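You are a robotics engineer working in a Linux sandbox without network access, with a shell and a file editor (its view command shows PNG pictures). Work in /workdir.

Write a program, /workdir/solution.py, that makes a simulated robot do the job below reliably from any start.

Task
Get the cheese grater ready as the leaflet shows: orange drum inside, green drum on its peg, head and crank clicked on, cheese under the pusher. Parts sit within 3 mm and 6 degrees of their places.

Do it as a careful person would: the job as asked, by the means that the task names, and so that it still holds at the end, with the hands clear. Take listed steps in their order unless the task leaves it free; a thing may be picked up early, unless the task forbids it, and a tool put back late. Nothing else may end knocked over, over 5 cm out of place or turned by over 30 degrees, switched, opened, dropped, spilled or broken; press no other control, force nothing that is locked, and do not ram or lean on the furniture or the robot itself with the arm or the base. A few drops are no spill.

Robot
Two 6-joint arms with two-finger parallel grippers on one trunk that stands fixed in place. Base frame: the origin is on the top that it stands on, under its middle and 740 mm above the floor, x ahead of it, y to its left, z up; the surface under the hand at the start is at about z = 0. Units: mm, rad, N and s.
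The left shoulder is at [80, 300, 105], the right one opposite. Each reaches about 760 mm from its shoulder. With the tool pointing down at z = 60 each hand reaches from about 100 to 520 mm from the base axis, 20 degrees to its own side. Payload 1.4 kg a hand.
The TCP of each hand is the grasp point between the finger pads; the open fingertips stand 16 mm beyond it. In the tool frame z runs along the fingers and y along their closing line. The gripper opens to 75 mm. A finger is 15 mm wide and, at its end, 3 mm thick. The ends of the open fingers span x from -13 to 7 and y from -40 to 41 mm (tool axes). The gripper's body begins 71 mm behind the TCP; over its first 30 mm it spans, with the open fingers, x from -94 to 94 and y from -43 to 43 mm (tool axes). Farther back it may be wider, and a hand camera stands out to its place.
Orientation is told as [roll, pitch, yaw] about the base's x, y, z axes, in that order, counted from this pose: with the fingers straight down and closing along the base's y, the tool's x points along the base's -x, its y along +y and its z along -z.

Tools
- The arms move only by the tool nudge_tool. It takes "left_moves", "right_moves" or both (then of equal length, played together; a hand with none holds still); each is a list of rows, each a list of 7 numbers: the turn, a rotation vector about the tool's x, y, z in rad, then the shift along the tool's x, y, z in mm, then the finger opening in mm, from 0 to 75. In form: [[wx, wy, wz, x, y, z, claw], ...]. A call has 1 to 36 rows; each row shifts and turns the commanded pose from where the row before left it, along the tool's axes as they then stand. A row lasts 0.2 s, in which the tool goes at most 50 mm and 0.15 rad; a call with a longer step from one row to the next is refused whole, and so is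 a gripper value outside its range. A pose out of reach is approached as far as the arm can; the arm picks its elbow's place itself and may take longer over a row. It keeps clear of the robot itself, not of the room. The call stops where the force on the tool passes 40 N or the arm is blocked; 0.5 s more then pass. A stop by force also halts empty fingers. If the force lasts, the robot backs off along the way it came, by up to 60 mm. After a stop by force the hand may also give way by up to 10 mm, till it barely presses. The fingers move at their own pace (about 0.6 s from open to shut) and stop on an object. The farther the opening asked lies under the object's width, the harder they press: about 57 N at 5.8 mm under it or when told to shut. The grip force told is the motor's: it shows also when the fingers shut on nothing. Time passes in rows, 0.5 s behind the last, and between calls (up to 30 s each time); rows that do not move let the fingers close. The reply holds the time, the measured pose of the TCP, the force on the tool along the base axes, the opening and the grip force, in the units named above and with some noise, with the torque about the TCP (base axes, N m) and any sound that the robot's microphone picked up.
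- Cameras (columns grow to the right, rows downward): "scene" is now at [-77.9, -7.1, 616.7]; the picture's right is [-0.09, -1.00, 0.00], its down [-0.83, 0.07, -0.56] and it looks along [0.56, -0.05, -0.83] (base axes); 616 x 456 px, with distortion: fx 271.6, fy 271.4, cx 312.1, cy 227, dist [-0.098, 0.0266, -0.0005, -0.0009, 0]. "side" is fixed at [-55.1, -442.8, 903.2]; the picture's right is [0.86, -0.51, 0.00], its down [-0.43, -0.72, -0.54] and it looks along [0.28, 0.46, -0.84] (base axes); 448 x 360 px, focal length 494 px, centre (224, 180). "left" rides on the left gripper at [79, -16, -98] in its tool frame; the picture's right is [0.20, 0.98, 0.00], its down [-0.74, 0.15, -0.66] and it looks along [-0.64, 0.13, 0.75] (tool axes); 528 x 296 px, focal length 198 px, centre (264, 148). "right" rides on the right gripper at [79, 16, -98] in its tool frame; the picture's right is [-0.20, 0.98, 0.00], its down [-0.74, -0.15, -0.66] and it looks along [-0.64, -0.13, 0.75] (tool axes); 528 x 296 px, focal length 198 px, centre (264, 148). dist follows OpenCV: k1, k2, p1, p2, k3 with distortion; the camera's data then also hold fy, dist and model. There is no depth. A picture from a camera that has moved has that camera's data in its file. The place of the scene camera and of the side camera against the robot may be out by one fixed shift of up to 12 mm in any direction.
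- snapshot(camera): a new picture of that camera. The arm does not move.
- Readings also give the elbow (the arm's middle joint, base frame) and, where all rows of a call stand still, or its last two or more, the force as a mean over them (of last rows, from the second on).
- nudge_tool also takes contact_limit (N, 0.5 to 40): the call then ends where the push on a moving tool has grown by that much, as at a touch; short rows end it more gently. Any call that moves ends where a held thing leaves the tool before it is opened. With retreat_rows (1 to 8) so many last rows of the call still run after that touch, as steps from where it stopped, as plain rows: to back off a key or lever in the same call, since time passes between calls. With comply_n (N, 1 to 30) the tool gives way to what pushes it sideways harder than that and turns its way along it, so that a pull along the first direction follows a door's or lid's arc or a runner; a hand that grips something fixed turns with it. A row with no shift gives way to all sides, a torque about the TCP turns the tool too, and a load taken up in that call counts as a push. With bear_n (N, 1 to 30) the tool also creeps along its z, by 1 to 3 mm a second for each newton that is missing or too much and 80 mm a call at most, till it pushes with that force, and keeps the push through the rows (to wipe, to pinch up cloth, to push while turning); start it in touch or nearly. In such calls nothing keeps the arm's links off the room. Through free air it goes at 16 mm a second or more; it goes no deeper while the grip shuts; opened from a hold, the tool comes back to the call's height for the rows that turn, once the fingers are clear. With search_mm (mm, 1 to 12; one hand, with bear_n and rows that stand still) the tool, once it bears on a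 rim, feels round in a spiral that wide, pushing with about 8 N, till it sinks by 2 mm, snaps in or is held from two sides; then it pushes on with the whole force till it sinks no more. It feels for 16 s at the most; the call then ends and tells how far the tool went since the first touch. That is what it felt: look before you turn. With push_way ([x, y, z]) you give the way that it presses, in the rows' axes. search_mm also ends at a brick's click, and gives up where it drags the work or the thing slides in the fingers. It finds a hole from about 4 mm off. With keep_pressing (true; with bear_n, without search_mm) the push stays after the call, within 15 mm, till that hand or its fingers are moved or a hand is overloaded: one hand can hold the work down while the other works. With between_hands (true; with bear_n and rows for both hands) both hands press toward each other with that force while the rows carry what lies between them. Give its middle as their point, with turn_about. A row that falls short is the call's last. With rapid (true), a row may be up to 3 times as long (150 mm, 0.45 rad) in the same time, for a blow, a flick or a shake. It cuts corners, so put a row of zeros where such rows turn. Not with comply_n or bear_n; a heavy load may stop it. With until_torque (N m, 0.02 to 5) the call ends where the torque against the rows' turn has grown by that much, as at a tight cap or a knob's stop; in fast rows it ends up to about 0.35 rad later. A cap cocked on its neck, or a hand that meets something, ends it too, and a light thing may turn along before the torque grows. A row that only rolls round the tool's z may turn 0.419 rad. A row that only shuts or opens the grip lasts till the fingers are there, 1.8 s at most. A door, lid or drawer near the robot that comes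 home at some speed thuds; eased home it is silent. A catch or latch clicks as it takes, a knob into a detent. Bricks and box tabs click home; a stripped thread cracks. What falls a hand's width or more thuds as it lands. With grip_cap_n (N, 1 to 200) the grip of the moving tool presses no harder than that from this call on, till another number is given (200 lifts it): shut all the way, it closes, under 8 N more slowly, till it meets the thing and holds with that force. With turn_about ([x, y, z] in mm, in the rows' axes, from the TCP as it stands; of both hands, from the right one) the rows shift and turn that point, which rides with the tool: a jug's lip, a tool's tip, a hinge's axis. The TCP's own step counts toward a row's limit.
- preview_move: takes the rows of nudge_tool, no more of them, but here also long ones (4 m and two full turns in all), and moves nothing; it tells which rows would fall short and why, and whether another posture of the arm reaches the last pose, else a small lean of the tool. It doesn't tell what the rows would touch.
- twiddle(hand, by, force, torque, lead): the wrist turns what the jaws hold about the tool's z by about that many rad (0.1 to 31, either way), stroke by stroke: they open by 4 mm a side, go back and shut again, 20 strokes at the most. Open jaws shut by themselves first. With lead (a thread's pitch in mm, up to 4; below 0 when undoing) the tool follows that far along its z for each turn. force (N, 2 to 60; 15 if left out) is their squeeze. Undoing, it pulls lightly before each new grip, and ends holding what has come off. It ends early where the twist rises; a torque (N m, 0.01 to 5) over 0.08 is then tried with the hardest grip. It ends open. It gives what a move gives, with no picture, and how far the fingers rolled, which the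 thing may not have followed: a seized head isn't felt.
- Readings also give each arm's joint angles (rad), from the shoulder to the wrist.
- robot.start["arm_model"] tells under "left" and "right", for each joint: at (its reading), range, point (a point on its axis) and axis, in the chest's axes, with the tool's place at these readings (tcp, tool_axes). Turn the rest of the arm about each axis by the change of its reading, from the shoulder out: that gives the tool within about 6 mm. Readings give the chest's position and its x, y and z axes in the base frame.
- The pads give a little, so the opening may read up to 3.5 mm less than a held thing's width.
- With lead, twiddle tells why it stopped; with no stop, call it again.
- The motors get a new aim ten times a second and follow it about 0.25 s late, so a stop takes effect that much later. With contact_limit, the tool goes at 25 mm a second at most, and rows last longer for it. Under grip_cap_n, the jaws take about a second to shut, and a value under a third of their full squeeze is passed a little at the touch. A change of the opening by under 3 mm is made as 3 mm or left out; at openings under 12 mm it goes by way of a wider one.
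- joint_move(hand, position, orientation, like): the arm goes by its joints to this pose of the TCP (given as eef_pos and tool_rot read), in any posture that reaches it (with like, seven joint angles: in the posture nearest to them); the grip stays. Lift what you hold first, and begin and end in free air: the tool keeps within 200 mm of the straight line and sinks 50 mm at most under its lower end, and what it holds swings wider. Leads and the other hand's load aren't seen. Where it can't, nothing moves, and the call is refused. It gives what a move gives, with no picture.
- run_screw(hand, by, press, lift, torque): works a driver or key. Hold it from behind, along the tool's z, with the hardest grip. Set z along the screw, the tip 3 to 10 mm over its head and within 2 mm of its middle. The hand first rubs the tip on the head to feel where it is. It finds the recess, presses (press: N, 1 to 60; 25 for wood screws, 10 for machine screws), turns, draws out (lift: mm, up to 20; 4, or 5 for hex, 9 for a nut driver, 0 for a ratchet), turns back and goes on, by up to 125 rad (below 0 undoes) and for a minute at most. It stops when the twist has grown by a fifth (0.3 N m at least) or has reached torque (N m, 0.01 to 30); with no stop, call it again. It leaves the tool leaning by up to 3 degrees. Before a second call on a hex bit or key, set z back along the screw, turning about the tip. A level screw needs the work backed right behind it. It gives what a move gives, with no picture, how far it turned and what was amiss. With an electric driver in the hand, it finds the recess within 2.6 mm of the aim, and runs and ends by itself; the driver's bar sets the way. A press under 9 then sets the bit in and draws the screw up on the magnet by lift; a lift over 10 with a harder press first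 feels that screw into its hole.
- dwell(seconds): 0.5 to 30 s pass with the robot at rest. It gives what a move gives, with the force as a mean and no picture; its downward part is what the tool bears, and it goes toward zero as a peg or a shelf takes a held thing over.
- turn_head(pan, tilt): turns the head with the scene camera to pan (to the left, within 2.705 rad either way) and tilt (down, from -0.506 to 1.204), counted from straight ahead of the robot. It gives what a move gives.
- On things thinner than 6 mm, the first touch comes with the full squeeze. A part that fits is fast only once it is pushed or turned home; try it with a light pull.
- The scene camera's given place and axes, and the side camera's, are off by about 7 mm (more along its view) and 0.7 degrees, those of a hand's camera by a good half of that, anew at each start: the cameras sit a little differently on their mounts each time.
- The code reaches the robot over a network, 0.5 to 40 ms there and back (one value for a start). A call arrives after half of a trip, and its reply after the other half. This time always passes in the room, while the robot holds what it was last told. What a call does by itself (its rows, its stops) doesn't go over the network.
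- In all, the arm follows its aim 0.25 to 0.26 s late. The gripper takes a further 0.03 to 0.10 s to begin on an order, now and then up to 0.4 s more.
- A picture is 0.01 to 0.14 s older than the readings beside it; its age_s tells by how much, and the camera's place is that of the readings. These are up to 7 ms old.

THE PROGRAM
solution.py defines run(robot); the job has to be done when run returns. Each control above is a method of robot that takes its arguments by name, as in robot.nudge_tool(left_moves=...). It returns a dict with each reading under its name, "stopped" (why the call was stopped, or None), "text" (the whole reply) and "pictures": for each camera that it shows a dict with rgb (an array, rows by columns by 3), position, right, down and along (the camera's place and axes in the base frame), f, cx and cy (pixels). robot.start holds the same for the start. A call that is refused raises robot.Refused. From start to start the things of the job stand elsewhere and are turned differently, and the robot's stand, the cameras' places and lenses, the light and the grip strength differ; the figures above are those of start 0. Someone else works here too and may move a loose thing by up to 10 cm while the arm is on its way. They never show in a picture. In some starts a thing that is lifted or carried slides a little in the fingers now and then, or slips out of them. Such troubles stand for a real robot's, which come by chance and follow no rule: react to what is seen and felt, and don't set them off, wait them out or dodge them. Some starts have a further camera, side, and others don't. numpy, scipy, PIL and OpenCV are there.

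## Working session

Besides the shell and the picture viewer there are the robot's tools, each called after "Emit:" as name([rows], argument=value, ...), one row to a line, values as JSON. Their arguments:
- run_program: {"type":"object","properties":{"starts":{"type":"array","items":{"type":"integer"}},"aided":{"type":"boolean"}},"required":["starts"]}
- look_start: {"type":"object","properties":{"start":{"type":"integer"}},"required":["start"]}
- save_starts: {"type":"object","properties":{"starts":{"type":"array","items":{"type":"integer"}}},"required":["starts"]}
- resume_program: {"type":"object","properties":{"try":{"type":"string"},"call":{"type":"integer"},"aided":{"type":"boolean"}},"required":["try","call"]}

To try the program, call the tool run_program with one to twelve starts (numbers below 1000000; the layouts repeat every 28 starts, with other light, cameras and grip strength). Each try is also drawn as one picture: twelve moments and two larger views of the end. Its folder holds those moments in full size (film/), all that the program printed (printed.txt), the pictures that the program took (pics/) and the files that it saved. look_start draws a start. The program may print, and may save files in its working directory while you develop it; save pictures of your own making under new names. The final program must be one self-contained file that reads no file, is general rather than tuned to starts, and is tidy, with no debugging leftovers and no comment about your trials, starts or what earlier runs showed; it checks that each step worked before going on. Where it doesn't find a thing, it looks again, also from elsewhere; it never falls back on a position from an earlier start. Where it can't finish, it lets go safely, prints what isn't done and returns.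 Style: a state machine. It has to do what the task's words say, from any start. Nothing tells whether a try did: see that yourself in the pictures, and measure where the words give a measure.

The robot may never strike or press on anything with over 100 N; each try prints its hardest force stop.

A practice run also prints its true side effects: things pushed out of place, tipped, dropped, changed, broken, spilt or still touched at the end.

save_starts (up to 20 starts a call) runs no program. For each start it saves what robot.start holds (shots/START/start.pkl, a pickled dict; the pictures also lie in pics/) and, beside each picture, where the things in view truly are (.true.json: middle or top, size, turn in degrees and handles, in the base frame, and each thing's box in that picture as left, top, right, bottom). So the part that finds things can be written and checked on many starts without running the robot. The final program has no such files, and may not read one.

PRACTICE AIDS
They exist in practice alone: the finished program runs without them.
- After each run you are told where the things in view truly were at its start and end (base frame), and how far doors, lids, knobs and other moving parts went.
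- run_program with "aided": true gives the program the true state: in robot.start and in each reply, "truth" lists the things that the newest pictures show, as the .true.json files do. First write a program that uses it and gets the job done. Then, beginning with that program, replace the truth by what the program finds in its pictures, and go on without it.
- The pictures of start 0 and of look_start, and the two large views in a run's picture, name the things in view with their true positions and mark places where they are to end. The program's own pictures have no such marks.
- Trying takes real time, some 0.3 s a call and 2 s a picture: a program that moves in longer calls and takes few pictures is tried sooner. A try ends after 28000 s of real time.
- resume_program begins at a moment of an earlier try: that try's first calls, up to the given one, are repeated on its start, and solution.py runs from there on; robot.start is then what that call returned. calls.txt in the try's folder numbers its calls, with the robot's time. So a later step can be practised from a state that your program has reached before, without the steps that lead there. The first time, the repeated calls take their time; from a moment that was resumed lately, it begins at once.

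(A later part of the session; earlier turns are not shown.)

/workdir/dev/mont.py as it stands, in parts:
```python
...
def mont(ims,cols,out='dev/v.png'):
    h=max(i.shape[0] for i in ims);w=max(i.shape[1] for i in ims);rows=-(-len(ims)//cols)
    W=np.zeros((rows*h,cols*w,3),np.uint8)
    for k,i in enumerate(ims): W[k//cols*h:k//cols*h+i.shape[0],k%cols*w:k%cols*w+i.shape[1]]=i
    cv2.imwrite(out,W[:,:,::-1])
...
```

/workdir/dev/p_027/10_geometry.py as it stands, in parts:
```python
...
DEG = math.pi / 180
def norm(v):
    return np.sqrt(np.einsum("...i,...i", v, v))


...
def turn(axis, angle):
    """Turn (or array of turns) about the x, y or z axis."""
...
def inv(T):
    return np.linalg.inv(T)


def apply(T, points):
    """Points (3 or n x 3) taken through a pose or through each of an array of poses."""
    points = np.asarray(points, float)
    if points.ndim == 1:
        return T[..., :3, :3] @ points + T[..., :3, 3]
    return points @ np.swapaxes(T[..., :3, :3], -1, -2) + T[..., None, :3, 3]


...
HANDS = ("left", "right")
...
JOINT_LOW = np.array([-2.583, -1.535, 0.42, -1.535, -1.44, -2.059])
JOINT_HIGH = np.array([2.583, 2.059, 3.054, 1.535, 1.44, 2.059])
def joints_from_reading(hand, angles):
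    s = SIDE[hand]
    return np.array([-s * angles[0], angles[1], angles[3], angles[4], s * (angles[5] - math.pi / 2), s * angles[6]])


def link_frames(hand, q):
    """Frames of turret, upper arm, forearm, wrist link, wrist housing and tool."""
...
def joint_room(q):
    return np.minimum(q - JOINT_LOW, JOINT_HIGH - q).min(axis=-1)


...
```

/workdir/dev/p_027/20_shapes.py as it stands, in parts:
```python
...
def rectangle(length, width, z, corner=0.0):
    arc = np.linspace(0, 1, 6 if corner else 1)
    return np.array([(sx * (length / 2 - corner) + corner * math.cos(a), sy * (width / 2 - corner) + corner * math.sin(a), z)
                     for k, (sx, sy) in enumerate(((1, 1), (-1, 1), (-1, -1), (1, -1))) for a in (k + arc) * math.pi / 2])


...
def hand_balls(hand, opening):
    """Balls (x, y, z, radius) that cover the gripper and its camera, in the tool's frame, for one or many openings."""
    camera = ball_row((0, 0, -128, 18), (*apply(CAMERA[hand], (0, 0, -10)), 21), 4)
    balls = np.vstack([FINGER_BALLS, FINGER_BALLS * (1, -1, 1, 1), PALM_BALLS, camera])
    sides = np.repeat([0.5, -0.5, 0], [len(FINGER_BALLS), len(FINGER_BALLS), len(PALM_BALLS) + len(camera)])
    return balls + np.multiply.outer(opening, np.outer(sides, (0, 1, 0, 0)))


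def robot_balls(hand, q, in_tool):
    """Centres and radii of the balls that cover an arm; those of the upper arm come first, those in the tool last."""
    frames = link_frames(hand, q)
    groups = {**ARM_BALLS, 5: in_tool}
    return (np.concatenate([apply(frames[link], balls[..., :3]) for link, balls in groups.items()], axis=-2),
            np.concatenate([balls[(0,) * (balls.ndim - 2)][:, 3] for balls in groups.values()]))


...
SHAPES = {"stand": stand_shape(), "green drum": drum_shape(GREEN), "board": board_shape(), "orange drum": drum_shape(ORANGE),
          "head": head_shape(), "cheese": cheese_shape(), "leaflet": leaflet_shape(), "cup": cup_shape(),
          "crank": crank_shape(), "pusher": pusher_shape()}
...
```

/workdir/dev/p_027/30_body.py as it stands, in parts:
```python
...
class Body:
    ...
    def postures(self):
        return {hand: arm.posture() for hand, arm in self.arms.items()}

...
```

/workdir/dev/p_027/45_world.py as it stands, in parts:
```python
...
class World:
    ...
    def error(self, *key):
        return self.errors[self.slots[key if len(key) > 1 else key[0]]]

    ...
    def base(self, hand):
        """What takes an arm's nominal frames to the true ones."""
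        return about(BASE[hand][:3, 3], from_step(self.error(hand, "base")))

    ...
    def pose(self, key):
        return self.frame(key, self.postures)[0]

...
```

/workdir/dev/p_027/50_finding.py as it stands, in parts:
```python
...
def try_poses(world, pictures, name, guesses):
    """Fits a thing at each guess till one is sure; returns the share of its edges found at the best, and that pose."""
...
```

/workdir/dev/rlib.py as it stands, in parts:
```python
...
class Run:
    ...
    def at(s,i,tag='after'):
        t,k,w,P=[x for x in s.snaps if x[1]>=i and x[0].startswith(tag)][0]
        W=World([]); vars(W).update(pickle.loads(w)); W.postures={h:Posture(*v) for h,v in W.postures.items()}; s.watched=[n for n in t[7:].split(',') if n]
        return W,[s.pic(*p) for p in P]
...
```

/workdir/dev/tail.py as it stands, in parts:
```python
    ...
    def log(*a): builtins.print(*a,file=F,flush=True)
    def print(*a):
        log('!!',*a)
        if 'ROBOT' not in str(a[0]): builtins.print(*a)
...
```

```bash
cd /workdir/dev && export OMP_NUM_THREADS=1; cat rec.py; cat > t1.py <<'EOF'
from rlib import *
r=Run(27,30)
W,_=r.at(326)
for i in list(range(324,333))+list(range(414,422)):
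    name,args,rep=r.log[i]
    if name!='nudge_tool': 
        t={x['name']:x for x in rep.get('truth') or []}
        print(i,name,args,t.get('grater stand',{}).get('centre')); continue
    print(i,{k:len(v) if isinstance(v,list) else v for k,v in args.items()},rep['clock'],[rep[k] for k in rep if 'reach' in k])
    for h in HANDS:
        q=joints_from_reading(h,rep[h+'_joint angles']); print('   ',h,np.array(rep[h+'_eef_pos']),q,rep[h+'_ft_force'])
    qs={h:joints_from_reading(h,rep[h+'_joint angles']) for h in HANDS}
    B={h:robot_balls(h,qs[h],hand_balls(h,rep[h+'_grip_width'])) for h in HANDS}
    d=norm(B['left'][0][:,None]-B['right'][0])-B['left'][1][:,None]-B['right'][1]
    print('    gap',d.min(),np.unravel_index(d.argmin(),d.shape),d.shape)
EOF
python3 t1.py
```

```text
import pickle, time, traceback
class Recorder:
    """dev only: logs every call"""
    def __init__(s,robot): s.robot=robot; s.start=robot.start; s.Refused=robot.Refused; s.log=[('start',{},s.pack(robot.start))]; s.truth={t['name']:t for t in robot.start.get('truth') or []}; s.clock=0
    def pack(s,r):
        r=dict(r); r['pictures']={c:{**p,'rgb':cv2.imencode('.png',p['rgb'])[1]} for c,p in (r.get('pictures') or {}).items()}; return r
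    def __getattr__(s,name):
        def call(**kw):
            r=getattr(s.robot,name)(**kw); s.log.append((name,kw,s.pack(r))); s.clock=r.get('clock',s.clock)
            for t in r.get('truth') or []: s.truth[t['name']]=t
            odd=[f'{k}: {r[k]}' for k in r if 'reach' in k or 'sound' in k or 'heard' in k]+[l for l in r['text'].split('\n') if 'click' in l or 'thud' in l]
            if r.get('stopped') or odd: print(f'  [{len(s.log)-1}] ROBOT',r.get('stopped'),odd)
            return r
        return call
324 {'left_moves': 3, 'grip_cap_n': 200} 582.8 []
    left [ 246.  -133.1   57. ] [-1.33  0.68  1.25  0.95  0.67  0.77] [0.6, -2.9, 0.7]
    right [ 225.8 -335.8  289.4] [ 0.11 -0.67  1.7   1.43 -0.13  0.81] [-0.1, 0.5, -1.5]
    gap 50.571432426116246 (np.int64(14), np.int64(34)) (87, 87)
325 {'left_moves': 8} 584.9 []
    left [ 247.5 -132.7  101.9] [-1.33  0.66  1.1   1.11  0.66  0.77] [0.1, -0.1, -1.9]
    right [ 225.8 -335.8  289.5] [ 0.11 -0.67  1.7   1.43 -0.13  0.81] [-0.5, 1.0, -0.8]
    gap 18.4254892602738 (np.int64(14), np.int64(38)) (87, 87)
326 snapshot {'camera': 'left'} [312.0, 4.0, 66.0]
327 {'left_moves': 36} 589.0 ['row 3 (row 3: the arm would meet the other arm; short by 6.0 mm and 0.035 rad)']
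    left [ 267.5 -152.7  111.1] [-1.27  0.66  1.07  1.01  0.58  0.77] [-0.2, -2.6, -1.5]
    right [ 225.8 -335.7  289.6] [ 0.11 -0.67  1.7   1.43 -0.13  0.81] [-0.9, 0.2, -1.3]
    gap 5.598625773337574 (np.int64(14), np.int64(38)) (87, 87)
328 {'left_moves': 18} 593.2 []
    left [348.5 151.5 199.2] [-0.24 -0.26  1.92  0.95 -0.72 -1.51] [4.7, 0.0, 5.6]
    right [ 225.8 -335.7  289.8] [ 0.1  -0.67  1.7   1.43 -0.13  0.81] [-0.3, 0.9, -1.9]
    gap 375.92172573924 (np.int64(66), np.int64(38)) (87, 87)
329 {'right_moves': 36} 601.7 []
    left [348.1 151.1 198.7] [-0.24 -0.26  1.93  0.95 -0.72 -1.51] [5.7, 0.4, 6.3]
    right [186.1 -11.9 197.4] [ 1.57 -0.59  2.87 -0.55 -1.08 -1.9 ] [0.6, -0.6, 1.4]
    gap 160.03750961170476 (np.int64(66), np.int64(16)) (87, 87)
330 {'right_moves': 2} 602.6 []
    left [348.1 151.1 198.7] [-0.24 -0.26  1.93  0.95 -0.72 -1.51] [4.4, 0.2, 5.7]
    right [181.8 -12.1 184.7] [ 1.59 -0.56  2.9  -0.59 -1.09 -1.9 ] [0.3, 0.1, 1.4]
    gap 163.6081274625569 (np.int64(66), np.int64(16)) (87, 87)
331 snapshot {'camera': 'left'} [326.0, 51.0, 66.0]
332 snapshot {'camera': 'right'} [326.0, 51.0, 66.0]
414 {'left_moves': 3, 'grip_cap_n': 200} 758.8 []
    left [ 300.3 -217.2   63.1] [-1.34  0.86  1.09  0.79  0.48 -1.8 ] [0.5, -2.3, -0.4]
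    right [ 228.5 -334.   287.8] [ 0.12 -0.66  1.7   1.42 -0.14  0.79] [0.6, 1.1, 0.6]
    gap 42.16937175769217 (np.int64(14), np.int64(15)) (87, 87)
415 {'left_moves': 8} 760.7 ['row 7 (row 7: the arm would meet the other arm; short by 4.0 mm and 0.0 rad)']
    left [ 302.3 -215.7  106.6] [-1.33  0.84  0.95  0.95  0.48 -1.81] [0.4, -0.4, -2.3]
    right [ 228.5 -334.1  287.7] [ 0.12 -0.66  1.7   1.42 -0.14  0.79] [-0.7, 1.1, 0.4]
    gap 12.396116756007011 (np.int64(14), np.int64(30)) (87, 87)
416 snapshot {'camera': 'left'} [326.0, 51.0, 66.0]
417 {'left_moves': 36} 762.3 ['row 1 (row 1: the arm would meet the other arm; short by 22.0 mm and 0.052 rad)']
    left [ 302.4 -215.8  106.8] [-1.33  0.84  0.95  0.95  0.48 -1.81] [-0.3, -0.6, -2.0]
    right [ 228.5 -334.1  287.7] [ 0.12 -0.66  1.71  1.42 -0.14  0.79] [1.1, 0.3, -0.6]
    gap 11.90851888237345 (np.int64(14), np.int64(30)) (87, 87)
418 {'left_moves': 19} 763.1 ['row 1 (row 1: the arm would meet the other arm; short by 33.0 mm and 0.14 rad)']
    left [ 304.1 -214.8  109.4] [-1.33  0.83  0.95  0.95  0.48 -1.81] [0.1, -2.8, -1.2]
    right [ 228.4 -334.1  287.7] [ 0.12 -0.66  1.71  1.42 -0.14  0.79] [-0.6, 0.7, 0.1]
    gap 10.001212007446327 (np.int64(14), np.int64(30)) (87, 87)
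419 {'left_moves': 31, 'right_moves': 31} 770.4 []
    left [ 306.7 -213.1  108.4] [-1.32  0.83  0.96  0.94  0.48 -1.81] [0.7, -1.6, -1.4]
    right [325.4  52.5 316.3] [ 0.68  0.15  1.23  1.09  0.43 -1.85] [0.0, -0.6, 0.5]
    gap 20.902876570223057 (np.int64(14), np.int64(4)) (87, 87)
420 snapshot {'camera': 'left'} [326.0, 51.0, 66.0]
421 snapshot {'camera': 'right'} [326.0, 51.0, 66.0]
```

```bash
cd /workdir && cat p/50_finding.py; grep -n 'claw left 0' runs/027_start12/trace.txt | tail -4; cd dev; OMP_NUM_THREADS=1 python3 rlib.py 27 12 538:pusher 540:pusher 579:pusher 622:pusher
```

```text
# ---------------------------------------------------------------- finding things

CELL, CELLS, FIRST_CELL = 6.0, (28, 226, 136), np.array([-30.0, -620, 0])


def colour_volume(world, pictures, colour):
    """For each cell over the table (by z, y, x), the share of the pictures that show that colour there."""
    total = np.zeros((*CELLS, 2), np.float32)
    for picture in pictures:
        world.mark_robot(picture)
        camera = world.camera(picture)[0]
        to_camera, alike = inv(camera), picture.colour_map(colour)
        covered, explained = np.zeros((2, *alike.shape), np.uint8)
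        for name in set(world.local) - {"board"}:
            mesh, T = SHAPES[name].mesh, to_camera @ world.frame(name, picture.postures)[0]
            picture.paint(covered, mesh, T, 1)
            picture.paint(explained, mesh, T, 1, likeness(HUES[mesh.colours, :2], HUES[colour]) > 0.25)
        rays = np.dstack([*np.indices(alike.shape)[::-1], np.ones(alike.shape)]) @ (camera[:3, :3] @ inv(picture.lens)).T
        ground = camera[:2, 3] + rays[..., :2] * camera[2, 3] / np.maximum(-rays[..., 2:], 0.01)
        free = (rays[..., 2] < -0.2) & (ground < world.walls).all(-1) & (picture.robot_depth > 5e3)
        counts = np.where(covered, np.maximum(alike, 0), 1) * (free & (cv2.dilate(explained, np.ones((5, 5))) == 0))
        layers = np.dstack([alike * counts, counts])
        for k in range(CELLS[0]):
            plane = picture.lens @ (to_camera @ shift(FIRST_CELL + k * CELL * Z))[:3, [0, 1, 3]] * (CELL, CELL, 1)
            total[k] += cv2.warpPerspective(layers, plane, CELLS[:0:-1], flags=cv2.INTER_LINEAR | cv2.WARP_INVERSE_MAP)
    return total[..., 0] / (total[..., 1] + 1)


def find_walls(world, pictures):
    """The table's wood ends at the walls ahead and to the left."""
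    wood = colour_volume(world, pictures, WOOD)[0]
    ends = [np.flatnonzero(ndimage.minimum_filter1d(np.percentile(wood, 80, axis), 5) > 0.4)[-1] + 2 for axis in (0, 1)]
    world.walls = FIRST_CELL[:2] + CELL * np.array(ends)


def template(mesh, rest):
    """Points on a resting part that should show its colours and points beside it that should not, with their weights."""
    points, faces = mesh.surface_samples(4000)
    points, normals, colours = apply(rest, points), mesh.normals[faces] @ rest[:3, :3].T, mesh.colours[faces]
    outward = np.maximum((normals * (points - apply(rest, mesh.centre))).sum(1), 0)
    on = np.where(normals[:, 2] > 0.5, 4, normals[:, 2] > -0.5) * (colours != GREY)
    beside = (abs(normals[:, 2]) < 0.5) * outward * (colours != GREY)
    on, beside = (np.searchsorted(np.cumsum(w), (np.arange(n) + 0.5) / n * w.sum()) for w, n in ((on, 90), (beside, 60)))
    rarity = np.bincount(colours[on])[colours[on]] ** -0.5
    return (np.vstack([points[on] - 2 * normals[on], points[beside] + 12 * normals[beside]]), colours[np.r_[on, beside]],
            np.r_[rarity / rarity.sum(), np.full(60, -0.7 / 60)])


def distinct(shape, poses, distance, angle):
    kept = []
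    for T in poses:
        if all(np.any(np.array(shape.mismatch(T, other)) > (distance, angle)) for other in kept):
            kept.append(T)
            yield T


def likely_poses(world, pictures, name):
    """Resting poses of a part, those that go best with the colours in the pictures first."""
    shape, found = SHAPES[name], []
    pad = int(shape.mesh.radius / CELL) + 4
    volumes = {colour: np.pad(colour_volume(world, pictures, colour), ((0, 0), (pad, pad), (pad, pad)))
               for colour in set(shape.mesh.colours) - {GREY}}
    sunk = np.zeros(CELLS[1:], np.float32)
    if "board" in world.local and name not in SCENERY:
        floor = FIRST_CELL + CELL * grid([0], *map(range, CELLS[1:]))[:, ::-1]
        sunk.flat = SHAPES["board"].distance(world.pose("board"), floor) < -10
    for rest in shape.rests:
        points, colours, weights = template(shape.solid, rest)
        for turned in distinct(shape, all_round(24 * math.ceil(shape.mesh.radius / 100)) @ rest, 5, 0.01):
            for height in (0,) if name in SCENERY else (0, BOARD_TOP, BOARD_TOP + PLATE_TOP):
                T = shift(0, 0, height) @ turned
                cells = (apply(T @ inv(rest), points) / CELL).round().astype(int) + (pad, pad, 0)
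                score = -sunk * (height == 0)
                for (i, j, k), colour, weight in zip(cells, colours, weights):
                    if 0 <= k < CELLS[0]:
                        cv2.scaleAdd(volumes[colour][k, j:j + CELLS[1], i:i + CELLS[2]], weight, score, score)
                for _ in range(2):
                    _, best, _, place = cv2.minMaxLoc(score)
                    found.append((best, shift(FIRST_CELL + CELL * np.r_[place, 0]) @ T))
                    cv2.circle(score, place, 10, -1, -1)
    return distinct(shape, [T for _, T in sorted(found, key=lambda item: -item[0])], 25, 0.5)


def first_doubt(name):
    return np.array([0, 0, 0.025, 5, 5, 0]) if name in SCENERY else spread(0.1, 6)


def try_poses(world, pictures, name, guesses):
    """Fits a thing at each guess till one is sure; returns the share of its edges found at the best, and that pose."""
    trials = []
    for T in guesses:
        world.put(name, T, first_doubt(name))
        counts, shares = np.transpose(list(world.fit(pictures, world.family(name), 9)[1].values()))
        trials.append((shares @ counts / (counts.sum() + 10), world.pose(name)))
        world.reject()
        if trials[-1][0] > SURE_FIT:
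            break
    return max(trials, key=lambda trial: trial[0])


def locate(world, pictures, name):
    """Searches the pictures for a missing thing and sets it where it fits best, if it fits fairly anywhere."""
    guesses = [world.lost[name]] if name in world.lost else []
    if name in SEATS and SEATS[name].host in world.local:
        guesses.append(place_of(world, name))
    guesses += islice(likely_poses(world, pictures, name), 4 + 2 * len(SHAPES[name].rests))
    share, T = try_poses(world, pictures, name, guesses)
    if share < SURE_FIT:
        slides = shift(np.outer(range(-72, 73, 18) if name in SCENERY else (), X))
        variants = distinct(SHAPES[name], T @ np.vstack([about(SHAPES[name].mesh.centre, all_round(4)), slides]), 5, 0.1)
        share, T = max((share, T), try_poses(world, pictures, name, variants), key=lambda trial: trial[0])
    world.put(name, T, first_doubt(name))
    if share < FAIR_FIT:
        world.forget(name)
    return name in world.local


def locate_in_hand(world, pictures, name):
    """Searches the pictures for a held part that has slid down or swivelled between the fingers."""
    hand = world.parent[name]
    tool, T = world.pose(hand), world.pose(name)
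    down = tool[:3, 1] * tool[2, 1] - Z
    guesses = [shift(down * drop) @ tool @ turn("y", angle) @ inv(tool) @ T for angle in (0, 0.3, -0.3) for drop in range(0, 41, 10)]
    share, T = try_poses(deepcopy(world), pictures, name, guesses)
    if share > FAIR_FIT:
        world.put(name, T, first_doubt(name))
        world.attach(name, hand)


def find_everything(fixed_cameras, pictures):
    """First sight of the table. With each thing that is found, the errors of arms and cameras are worked out afresh."""
    world = World(fixed_cameras)
    world.follow(pictures[-1].postures)
    for hand in HANDS:
        world.accept(world.fit([picture for picture in pictures if picture.camera == hand][:3], [hand])[0])
    sketch = deepcopy(world)
    for name in SHAPES:
        if name == "leaflet":
            find_walls(sketch, pictures)
            world.walls = sketch.walls
        if locate(sketch, pictures, name):
            world.put(name, sketch.pose(name), 2 * first_doubt(name))
            early = len(world.local) < 4
            weight = world.fit(pictures, list(world.local), 12 if early else 3, first=1 if early else 0.1)[0]
            sketch = deepcopy(world)
            sketch.accept(weight)
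    return sketch


366:  [541] claw left 0 -> 51.3 force 53.8
385:  [584] claw left 0 -> 51.7 force 53.9
403:  [625] claw left 0 -> 43.9 force 54.4
421:  [666] claw left 0 -> 51.3 force 53.4
```

View /workdir/dev/v.png

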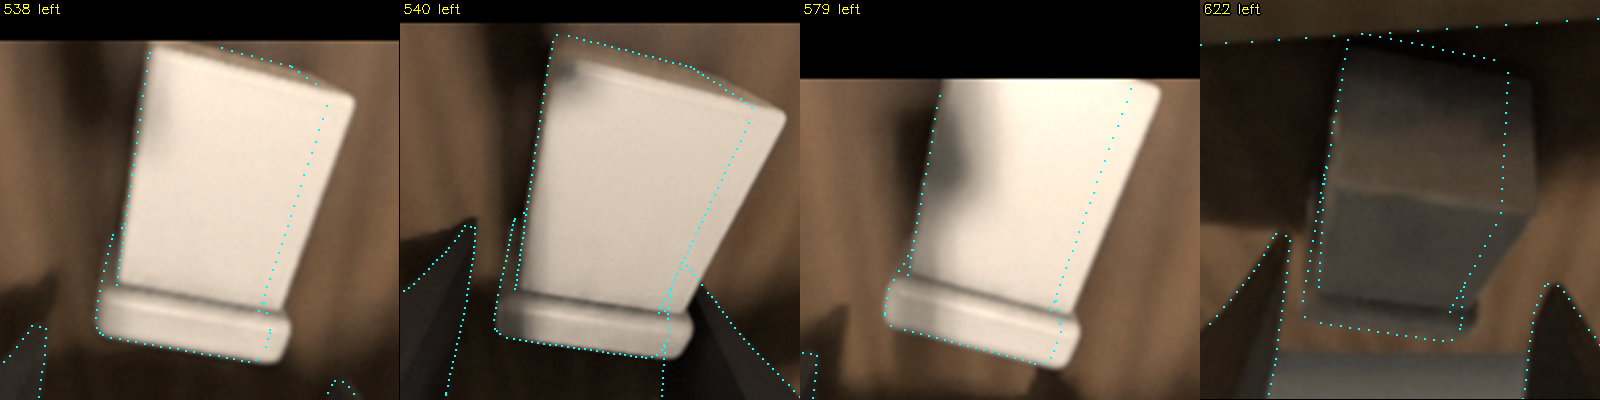

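```bash
cd /workdir/dev && export OMP_NUM_THREADS=1; cat > t2.py <<'EOF'
from rlib import *
from multiprocessing import Pool
def one(d):
    run,start=d.split('/')[-1].split('_start'); r=Run(run,start); out=f'{run}_{start}: '
    W,P=r.at(0,'after'); T=W.pose('pusher')
    a,b=(try_poses(deepcopy(W),P,'pusher',[g])[0] for g in (T,T@turn('z',90*DEG))); out+=f'{"lying" if T[2,2]<.5 else "up   "} over {a:.2f} {b:.2f} |'
    k=0
    for t,i,_,_ in r.snaps:
        if t=='before pusher' and k<4:
            W,P=r.at(i,'before'); T=W.pose('pusher'); k+=1
            a,b=(try_poses(deepcopy(W),P,'pusher',[g])[0] for g in (T,T@turn('z',90*DEG)))
            out+=f' {"H" if W.parent["pusher"] else ""}{a:.2f}/{b:.2f}'
    return out
for t in Pool(2).imap(one,sorted(glob.glob('/workdir/runs/02[567]_*'))): print(t,flush=True)
EOF
python3 t2.py; cd ..; grep -h -o "the arm would meet [a-z ]*" runs/0*/trace.txt | sort | uniq -c;  grep -c "out of reach" runs/02[3-7]*/trace.txt | grep -v ':0'; grep -h "out of reach" runs/02[3-7]*/trace.txt | grep -v 'other arm' | cut -c1-220 | head
```

```text
025_1: up    over 0.72 0.58 |
025_10: up    over 0.77 0.63 | 0.77/0.47 0.73/0.60 0.75/0.52 H0.68/0.44
025_11: up    over 0.71 0.60 | 0.71/0.54 0.77/0.62 0.79/0.49 0.77/0.38
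025_12: lying over 0.74 0.75 | 0.82/0.65 0.84/0.52 0.85/0.60 0.85/0.61
025_13: lying over 0.85 0.79 | 0.85/0.47 0.90/0.51 H0.90/0.50 H0.74/0.42
025_14: up    over 0.76 0.61 | 0.77/0.56 0.72/0.57 0.71/0.58 0.71/0.48
025_15: up    over 0.79 0.60 | 0.77/0.58 0.70/0.55 0.69/0.36 H0.73/0.53
025_16: lying over 0.83 0.78 | 0.83/0.44 0.88/0.66 0.88/0.67 0.88/0.44
025_18: up    over 0.70 0.58 | 0.60/0.52 0.66/0.55 0.71/0.62 H0.49/0.52
025_4: up    over 0.76 0.57 | 0.78/0.57 0.73/0.55 0.76/0.57 H0.75/0.50
025_6: up    over 0.77 0.60 | 0.80/0.59 0.81/0.64 0.76/0.59 0.60/0.50
025_7: up    over 0.74 0.55 | 0.72/0.50 0.77/0.45 H0.83/0.62 H0.86/0.53
026_1: up    over 0.74 0.58 | 0.80/0.55 0.80/0.62 0.80/0.57 H0.79/0.59
026_12: lying over 0.75 0.73 |
026_16: lying over 0.84 0.78 | 0.85/0.74 0.88/0.51 0.87/0.41 H0.89/0.49
026_19: up    over 0.72 0.53 | 0.61/0.43 0.67/0.47 0.60/0.46 H0.56/0.39
026_21: up    over 0.76 0.60 | 0.80/0.55 0.84/0.35 0.81/0.42 H0.82/0.56
026_22: up    over 0.78 0.56 | 0.77/0.43 0.81/0.41 0.81/0.58 H0.84/0.45
026_23: up    over 0.69 0.57 | 0.83/0.47 0.80/0.42 0.82/0.47 0.81/0.50
026_24: up    over 0.76 0.64 | 0.71/0.52 0.71/0.57 0.73/0.43 H0.77/0.55
026_25: up    over 0.76 0.60 | 0.80/0.48 0.88/0.54 0.88/0.49 H0.85/0.48
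026_26: lying over 0.84 0.76 | 0.87/0.62 0.89/0.36 H0.88/0.58 H0.88/0.49
026_27: lying over 0.80 0.74 | 0.84/0.60 0.89/0.50 H0.88/0.49 H0.66/0.48
026_3: up    over 0.76 0.64 | 0.78/0.58 0.67/0.52 0.71/0.55 H0.63/0.50
027_12: lying over 0.78 0.74 | 0.50/0.83 0.53/0.79 0.63/0.79 0.52/0.86
027_22: up    over 0.79 0.53 | 0.78/0.46 0.81/0.42 H0.83/0.32 H0.77/0.51
027_28: up    over 0.79 0.59 | 0.74/0.57 0.85/0.62 0.86/0.64 H0.88/0.43
027_30: lying over 0.73 0.59 |
027_32: up    over 0.77 0.66 | 0.78/0.55 0.76/0.58 0.75/0.59 H0.68/0.48
027_33: up    over 0.73 0.60 | 0.78/0.62 0.69/0.29 H0.71/0.38 H0.58/0.46
027_35: up    over 0.75 0.55 | 0.17/0.16 0.16/0.09 0.75/0.56 0.65/0.56
027_36: up    over 0.76 0.50 | 0.84/0.35 0.87/0.50 H0.85/0.36 H0.87/0.45
027_38: up    over 0.81 0.63 | 0.79/0.63 0.81/0.74 0.80/0.64 0.78/0.60
027_41: lying over 0.87 0.83 | 0.83/0.43 0.87/0.46 0.87/0.59 H0.87/0.50
027_51: up    over 0.71 0.60 | 0.82/0.49 0.82/0.49 0.80/0.50 0.83/0.39
027_55: lying over 0.82 0.76 | 0.83/0.45 0.88/0.61 0.88/0.51 H0.88/0.49
     15 the arm would meet the other arm
     29 the arm would meet the robot
runs/023_start9/trace.txt:1
runs/027_start30/trace.txt:13
!!   [545] ROBOT None ["left hand out of reach, approached as far as the arm can: row 4 (row 4: the arm would meet the robot's body; short by 4.0 mm and 0.0 rad)"]
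```

```bash
cd /workdir && grep -B14 -A22 'out of the right' runs/027_start35/trace.txt | sed 's/ LOW.*//' | cut -c1-190; grep -B10 -A3 'out of the right' runs/025_start7/trace.txt | sed 's/ LOW.*//' | cut -c1-190
```

```text
  [109] pusher 0.91/116 err(-2.9 1.4 0.9) dyaw 0.0 tilt 0.3/1
RELEASE [110] t=260 cpu=56
  [112] claw right 50 -> 50.0 force 0.1
  [113] claw right 68 -> 68.1 force 0.1
  [116] pusher 0.88/111 err(-2.8 1.9 1.1) dyaw -0.4 tilt 0.4/0
CHOOSE [116] t=266 cpu=57
TAKE [116] t=266 cpu=59 stand right seated=False cost 1.7 w51 at(40.1 -35.3 78.0) z(0.0 -0.0 -1.0)->(0.0 0.0 -1.0) (150.7 -132.4 11.3)->(278.0 -26.0 12.0)
  [118] stand 0.90/290 err(-2.8 2.6 2.3) dyaw 0.1 tilt 1.6/2
  [120] stand 0.87/333 err(-2.5 2.5 2.3) dyaw -0.0 tilt 1.5/2
  [122] stand 0.86/341 err(-2.5 2.4 2.3) dyaw -0.0 tilt 1.5/2
  [123] claw right 0 -> 51.4 force 51.2
  [125] stand 0.86/358 err(-3.7 3.1 2.3) dyaw 0.6 tilt 16.4/17
SET_ASIDE [125] t=280 cpu=60
  [127] stand 0.87/353 err(-3.6 2.1 2.3) dyaw -0.1 tilt 7.3/8
!! set_aside: a pose is out of the right arm's reach
RECOVER [127] t=283 cpu=60
  [131] claw right 55 -> 55.1 force 0.0
  [132] claw right 75 -> 75.1 force 0.1
SURVEY [133] t=293 cpu=60
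  [164] stand 0.83/1491 err(-3.6 2.8 1.6) dyaw -0.3 tilt 1.5/2
  [164] pusher 0.75/415 err(-2.4 2.7 0.8) dyaw -0.3 tilt 0.5/0
  [164] green drum 0.79/851 err(-2.7 3.4 0.5) dyaw 0.0 tilt 0.5/0
  [164] orange drum 0.76/548 err(-4.1 3.3 1.9) dyaw 0.0 tilt 0.5/0
  [164] crank 0.85/388 err(-2.7 2.3 1.5) dyaw -0.2 tilt 0.5/0
  [164] head 0.86/966 err(-3.5 3.1 0.9) dyaw 0.6 tilt 0.4/0
  [164] cheese 0.94/180 err(-2.3 2.9 1.2) dyaw 0.5 tilt 0.7/0
  [164] cup 0.85/421 err(-1.3 2.7 0.7) dyaw 0.0 tilt 0.5/0
CHOOSE [164] t=368 cpu=67
TAKE [164] t=368 cpu=69 stand right seated=False cost 1.6 w51 at(40.1 -35.3 78.0) z(0.0 0.0 -1.0)->(0.0 0.0 -1.0) (159.8 -118.1 11.6)->(278.0 -26.0 12.0)
  [166] stand 0.93/289 err(-3.6 2.8 1.6) dyaw -0.3 tilt 1.5/2
  [168] stand 0.84/336 err(-3.2 2.5 1.3) dyaw -0.3 tilt 1.4/2
  [169] claw right 0 -> 51.4 force 51.4
  [171] stand 0.86/355 err(-3.3 3.7 2.7) dyaw -0.0 tilt 13.4/14
SET_ASIDE [171] t=383 cpu=70
  [173] stand 0.88/357 err(-2.6 3.4 2.1) dyaw -0.2 tilt 2.6/3
  [175] stand 0.83/360 err(-3.1 2.9 1.8) dyaw -0.1 tilt 0.6/0
  [177] stand 0.83/360 err(-2.5 2.9 1.6) dyaw -0.2 tilt 0.1/0
  [70] pusher 0.90/153 err(-1.5 2.8 -1.3) dyaw -0.1 tilt 0.4/0
CHOOSE [70] t=164 cpu=35
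TAKE [70] t=164 cpu=37 stand right seated=False cost 1.5 w51 at(40.1 -35.3 78.0) z(0.0 -0.0 -1.0)->(0.0 0.0 -1.0) (153.8 -133.1 10.7)->(278.0 -26.0 12.0)
  [73] stand 0.90/292 err(-0.2 1.9 1.7) dyaw 0.0 tilt 1.9/2
  [75] stand 0.87/326 err(-0.1 1.9 1.7) dyaw -0.0 tilt 1.9/2
  [77] stand 0.90/324 err(-0.1 1.9 1.8) dyaw -0.0 tilt 1.8/2
  [78] claw right 0 -> 51.5 force 51.0
  [80] stand 0.86/346 err(-0.7 1.9 3.0) dyaw 0.5 tilt 16.6/17
SET_ASIDE [80] t=181 cpu=38
  [82] stand 0.88/350 err(-0.0 1.3 1.1) dyaw 0.4 tilt 8.5/9
!! set_aside: a pose is out of the right arm's reach
RECOVER [82] t=184 cpu=38
  [86] claw right 55 -> 54.6 force 0.6
  [87] claw right 75 -> 74.5 force 0.0
```

```bash
cd /workdir/dev && export OMP_NUM_THREADS=1; cat > t3.py <<'EOF'
from rlib import *
for d in sorted(glob.glob('/workdir/runs/02[67]_*')):
    run,start=d.split('/')[-1].split('_start'); r=Run(run,start); out=f'{run}_{start}: '
    for t,i,_,_ in r.snaps:
        if t=='before stand':
            W,P=r.at(i,'after'); h=W.parent['stand']
            if h:
                L=inv(W.pose(h))@W.pose('stand'); q=W.postures[h].q
                out+=f' [{i}] axis {np.round(L[:2,2]/DEG)} com {np.round(L[:2,3])} room {joint_room(q):.2f}j{np.minimum(q-JOINT_LOW,JOINT_HIGH-q).argmin()};'
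    print(out[:230])
EOF
python3 t3.py
```

```text
026_1:  [82] axis [ 0. -0.] com [-16. -52.] room 0.05j3; [84] axis [ 0. -0.] com [-16. -52.] room 0.06j3; [86] axis [ 0. -0.] com [-16. -52.] room 0.23j3; [88] axis [ 0. -0.] com [-16. -52.] room 0.30j3;
026_12:  [130] axis [-0.  0.] com [ -0. -54.] room 0.23j3; [132] axis [-0.  0.] com [ -0. -54.] room 0.22j3; [134] axis [-0.  0.] com [ -0. -54.] room 0.25j3; [136] axis [-0.  0.] com [ -0. -54.] room 0.32j3;
026_16:  [70] axis [-0. -0.] com [  0. -54.] room 0.09j3; [72] axis [-0. -0.] com [  0. -54.] room 0.09j3; [74] axis [-0. -0.] com [  0. -54.] room 0.17j3; [76] axis [-0.  0.] com [  0. -54.] room 0.24j3;
026_19:  [63] axis [-0. -0.] com [-2. 53.] room 0.21j3; [65] axis [-0. -0.] com [-2. 53.] room 0.28j3; [67] axis [-0. -0.] com [-2. 53.] room 0.29j3; [69] axis [-0. -0.] com [-2. 53.] room 0.36j3;
026_21:  [42] axis [0. 0.] com [ -1. -54.] room 0.13j3; [44] axis [-0.  0.] com [ -1. -54.] room 0.09j3; [46] axis [-0.  0.] com [ -1. -54.] room 0.20j3; [48] axis [-0.  0.] com [ -1. -54.] room 0.28j3;
026_22:  [45] axis [-0. -0.] com [ 1. 54.] room 0.26j3; [47] axis [-0. -0.] com [ 2. 53.] room 0.28j3; [49] axis [-0. -0.] com [ 2. 53.] room 0.23j5; [51] axis [-0. -0.] com [ 2. 53.] room 0.23j5;
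026_23:  [85] axis [0. 0.] com [ -1. -54.] room 0.21j3; [87] axis [0. 0.] com [ -1. -54.] room 0.27j3; [89] axis [0. 0.] com [ -1. -54.] room 0.23j3; [91] axis [0. 0.] com [ -1. -54.] room 0.31j3;
026_24:  [84] axis [-0. -0.] com [  0. -54.] room 0.15j3; [86] axis [-0. -0.] com [  0. -54.] room 0.21j3; [88] axis [-0. -0.] com [  0. -54.] room 0.14j3; [90] axis [-0. -0.] com [  0. -54.] room 0.22j3;
026_25:  [42] axis [-0. -0.] com [-1. 53.] room 0.20j3; [44] axis [-0. -0.] com [-1. 53.] room 0.23j3; [46] axis [-0. -0.] com [-0. 53.] room 0.23j3; [48] axis [-0. -0.] com [-0. 53.] room 0.31j3;
026_26:  [70] axis [-0.  0.] com [ 1. 53.] room 0.20j3; [72] axis [-0.  0.] com [ 1. 53.] room 0.26j3; [74] axis [-0.  0.] com [ 1. 53.] room 0.28j3; [76] axis [-0.  0.] com [ 1. 53.] room 0.30j5;
026_27:  [104] axis [ 1. -0.] com [-2. 54.] room 0.13j3; [106] axis [ 1. -0.] com [-2. 54.] room 0.20j3; [108] axis [ 0. -0.] com [-2. 54.] room 0.26j3; [110] axis [ 0. -0.] com [-2. 54.] room 0.29j5;
026_3:  [84] axis [-0. -0.] com [-0. 53.] room 0.11j3; [86] axis [-0. -0.] com [-0. 53.] room 0.14j3; [88] axis [ 0. -0.] com [-0. 53.] room 0.14j3; [90] axis [ 0. -0.] com [-0. 53.] room 0.23j3;
027_12:  [84] axis [ 0. -0.] com [ -1. -54.] room 0.21j3; [86] axis [ 0. -0.] com [ -1. -53.] room 0.21j3; [88] axis [ 0. -2.] com [  2. -51.] room 0.27j3; [90] axis [ 0. -2.] com [  2. -51.] room 0.35j3;
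027_22:  [42] axis [-0. -0.] com [-1. 53.] room 0.27j3; [44] axis [-0. -0.] com [-1. 53.] room 0.27j3; [46] axis [-0. -0.] com [-1. 53.] room 0.24j5; [48] axis [-0. -0.] com [-1. 53.] room 0.24j5;
027_28:  [62] axis [ 0. -0.] com [-1. 53.] room 0.16j3; [64] axis [ 0. -0.] com [-1. 53.] room 0.22j3; [66] axis [ 0. -0.] com [-1. 53.] room 0.23j3; [68] axis [ 0. -0.] com [-1. 53.] room 0.30j3;
027_30:  [89] axis [0. 0.] com [ -0. -54.] room 0.11j3; [91] axis [0. 0.] com [ -0. -54.] room 0.16j3; [94] axis [ 0. -2.] com [  0. -52.] room 0.16j3; [96] axis [ 0. -2.] com [  0. -52.] room 0.29j3;
027_32:  [124] axis [-0. -0.] com [ -1. -54.] room 0.16j3; [126] axis [-0. -0.] com [ -1. -54.] room 0.15j3; [128] axis [-0. -0.] com [ -1. -54.] room 0.16j3; [130] axis [-0. -0.] com [ -1. -54.] room 0.23j3;
027_33:  [64] axis [-0.  0.] com [-0. 53.] room 0.17j3; [66] axis [-0.  0.] com [-0. 53.] room 0.21j3; [68] axis [-0.  0.] com [-0. 53.] room 0.24j3; [70] axis [-0.  0.] com [-0. 53.] room 0.29j5;
027_35:  [125] axis [15.  2.] com [-16.  51.] room 0.23j3; [127] axis [18.  2.] com [-20.  51.] room 0.15j3; [171] axis [12.  1.] com [-15.  52.] room 0.21j3; [173] axis [12.  1.] com [-15.  52.] room 0.15j3; [175] axis [12.  1.] 
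027_36:  [83] axis [0. 0.] com [ -1. -55.] room 0.13j3; [85] axis [0. 0.] com [ -1. -55.] room 0.20j3; [88] axis [0. 0.] com [ -1. -55.] room 0.22j3; [90] axis [0. 0.] com [ -1. -55.] room 0.27j3;
027_38:  [42] axis [1. 0.] com [ -2. -55.] room 0.21j3; [44] axis [1. 0.] com [ -1. -55.] room 0.24j3; [46] axis [1. 0.] com [ -1. -54.] room 0.24j3; [48] axis [1. 0.] com [ -1. -54.] room 0.30j3;
027_41:  [88] axis [ 0. -0.] com [-0. 53.] room 0.18j3; [90] axis [ 0. -0.] com [-0. 53.] room 0.25j3; [92] axis [ 0. -0.] com [ 0. 53.] room 0.24j3; [94] axis [ 0. -0.] com [-0. 53.] room 0.32j3;
027_51:  [84] axis [-0.  0.] com [ -1. -54.] room 0.21j3; [86] axis [-0.  0.] com [ -1. -54.] room 0.26j3; [88] axis [-0.  0.] com [ -1. -54.] room 0.23j3; [90] axis [-0.  0.] com [ -1. -54.] room 0.30j3;
027_55:  [106] axis [-0.  0.] com [-0. 53.] room 0.12j3; [108] axis [-0.  0.] com [-0. 53.] room 0.18j3; [110] axis [-0.  0.] com [-0. 53.] room 0.26j3; [112] axis [-0.  0.] com [-0. 53.] room 0.32j3;
```

```bash
cd /workdir/dev && export OMP_NUM_THREADS=1; python3 - <<'EOF'
from rlib import *
r=Run(27,35)
ims=[]
for i in (0,):
    for c,d in r.log[i][2]['pictures'].items():
        if c in('scene','side'): ims.append(cv2.resize(cv2.imdecode(d['rgb'],1),(800,592)))
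for i in (122,125,127):
    for c,d in r.log[i][2]['pictures'].items(): ims.append(cv2.copyMakeBorder(cv2.resize(cv2.imdecode(d['rgb'],1),(800,448)),0,144,0,0,0))
mont(ims[:4],2,'v.png')
W,_=r.at(125); print(W.pose('stand'), W.pose('right'))
for i in (123,124,126): print(r.log[i][2]['right_ft_force'],r.log[i][2]['right_ft_torque'])
EOF
```

```text
[[   0.97   -0.07   -0.21  164.72]
 [   0.03    0.98   -0.19 -116.9 ]
 [   0.22    0.17    0.96   52.51]
 [   0.      0.      0.      1.  ]] [[  -0.62   -0.79    0.03  192.55]
 [  -0.79    0.62    0.01 -161.54]
 [  -0.02   -0.02   -1.    130.37]
 [   0.      0.      0.      1.  ]]
[-1.2, 2.0, 3.3] [-0.17, -0.09, 0.05]
[-0.4, -0.2, -16.9] [-0.32, -0.55, 0.06]
[-2.1, -1.1, -14.8] [-0.32, -0.53, -0.02]
```

View /workdir/dev/v.png

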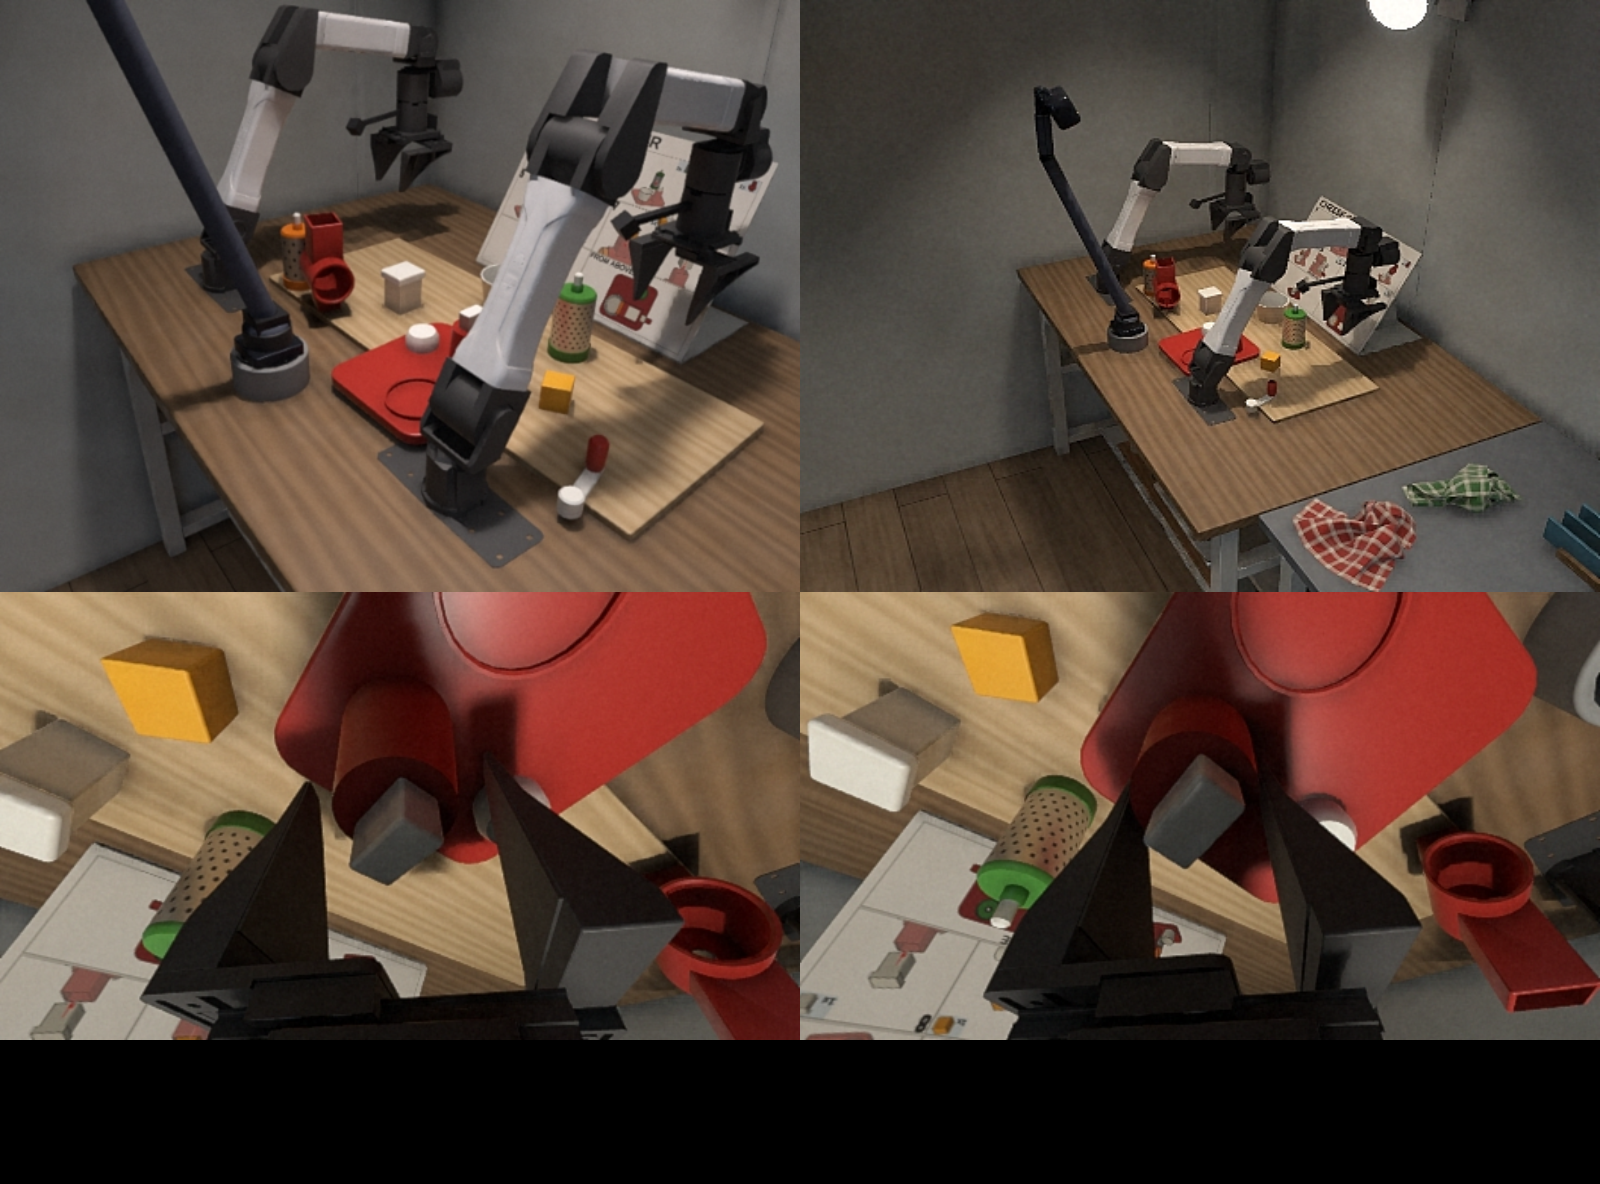

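```bash
cd /workdir/dev && export OMP_NUM_THREADS=1; python3 - <<'EOF'
from rlib import *
sh=SHAPES['stand']; P0=np.vstack([np.linspace(a,b,30) for R in [rectangle(200,180,z,25) for z in (0,16)] for a,b in zip(R,np.roll(R,1,0))])
for run,st,idx in ((27,35,(122,125,127,168,171,173)),(25,7,(77,80,82))):
    r=Run(run,st)
    for i in idx:
        W,_=r.at(i); q=W.postures['right'].q; P=apply(inv(W.base('right'))@W.pose('stand'),P0)
        F=link_frames('right',q)[0]; L=apply(inv(F),P); k=norm(L[:,:2]).argmin(); lo=P[:,2].argmin()
        print(run,i,'nearest to axis',P[k],'in turret',L[k],'lowest',P[lo],'tool',W.pose('right')[:3,3],W.pose('right')[:3,2],W.error('right','base')[3:])
r=Run(27,35)
print(np.array(r.log[124][1]['right_moves']))
for i in (123,124): print(r.log[i][2]['right_eef_pos'],r.log[i][2]['right_tool_rot'])
EOF
```

```text
27 122 nearest to axis [  67.89 -226.47   24.97] in turret [59.9  43.37 24.97] lowest [ 41.17 -73.58   8.49] tool [ 190.25 -165.37   90.13] [ 0.03 -0.   -1.  ] [ 6.81  0.9  -0.14]
27 125 nearest to axis [  80.22 -210.13   33.74] in turret [80.43 44.89 33.74] lowest [  70.66 -198.62   17.28] tool [ 192.55 -161.54  130.37] [ 0.03  0.01 -1.  ] [ 6.82  0.9  -0.12]
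27 127 nearest to axis [  77.86 -207.28   34.76] in turret [79.75 50.56 34.76] lowest [  71.8  -202.51   18.7 ] tool [ 202.33 -149.25  111.57] [-0.15 -0.13 -0.98] [ 6.8   0.9  -0.08]
27 168 nearest to axis [  74.3  -212.36   25.12] in turret [75.13 47.32 25.12] lowest [ 50.23 -59.55   8.7 ] tool [ 198.65 -151.68   90.87] [ 0.02 -0.   -1.  ] [ 7.29  1.44 -0.22]
27 171 nearest to axis [  85.9  -201.61   44.73] in turret [91.03 45.46 44.73] lowest [  75.75 -190.73   28.19] tool [ 200.31 -150.56  135.24] [ 0.03 -0.01 -1.  ] [ 7.3   1.45 -0.2 ]
27 173 nearest to axis [  82.41 -199.14   46.4 ] in turret [89.28 52.   46.4 ] lowest [  82.58 -198.55   30.41] tool [ 209.02 -139.12  113.02] [-0.13 -0.12 -0.98] [ 7.27  1.44 -0.13]
25 77 nearest to axis [  67.72 -226.71   23.77] in turret [59.81 43.05 23.77] lowest [ 41.43 -73.86   7.04] tool [ 192.02 -166.74   89.28] [ 0.03 -0.   -1.  ] [9.29 0.61 0.36]
25 80 nearest to axis [  79.42 -214.78   33.05] in turret [76.43 42.4  33.05] lowest [  70.22 -203.45   16.27] tool [ 192.68 -166.1   130.98] [ 0.03 -0.01 -1.  ] [9.35 0.64 0.47]
25 82 nearest to axis [  81.25 -207.78   32.85] in turret [80.94 49.04 32.85] lowest [  75.57 -202.81   16.72] tool [ 206.78 -152.27  113.56] [-0.16 -0.12 -0.98] [9.33 0.65 0.5 ]
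[[ -0.01  -0.01  -0.    -1.25   1.26 -10.03   0.  ]
 [ -0.01  -0.01   0.    -0.58   1.88  -9.78   0.  ]
 [ -0.01  -0.01   0.    -0.52   2.05 -12.38   0.  ]
 [ -0.01  -0.     0.    -0.34   2.16 -11.31   0.  ]
 [ -0.01  -0.     0.    -0.17   2.29 -11.3    0.  ]
 [ -0.01  -0.     0.    -0.06   2.23  -7.86   0.  ]
 [ -0.01  -0.     0.     0.06   1.16  -3.91   0.  ]
 [ -0.    -0.     0.     0.     0.    -0.     0.  ]]
[191.4, -160.0, 89.0] [-0.002, -0.054, 0.92]
[191.8, -156.9, 130.4] [0.005, -0.057, 0.922]
```

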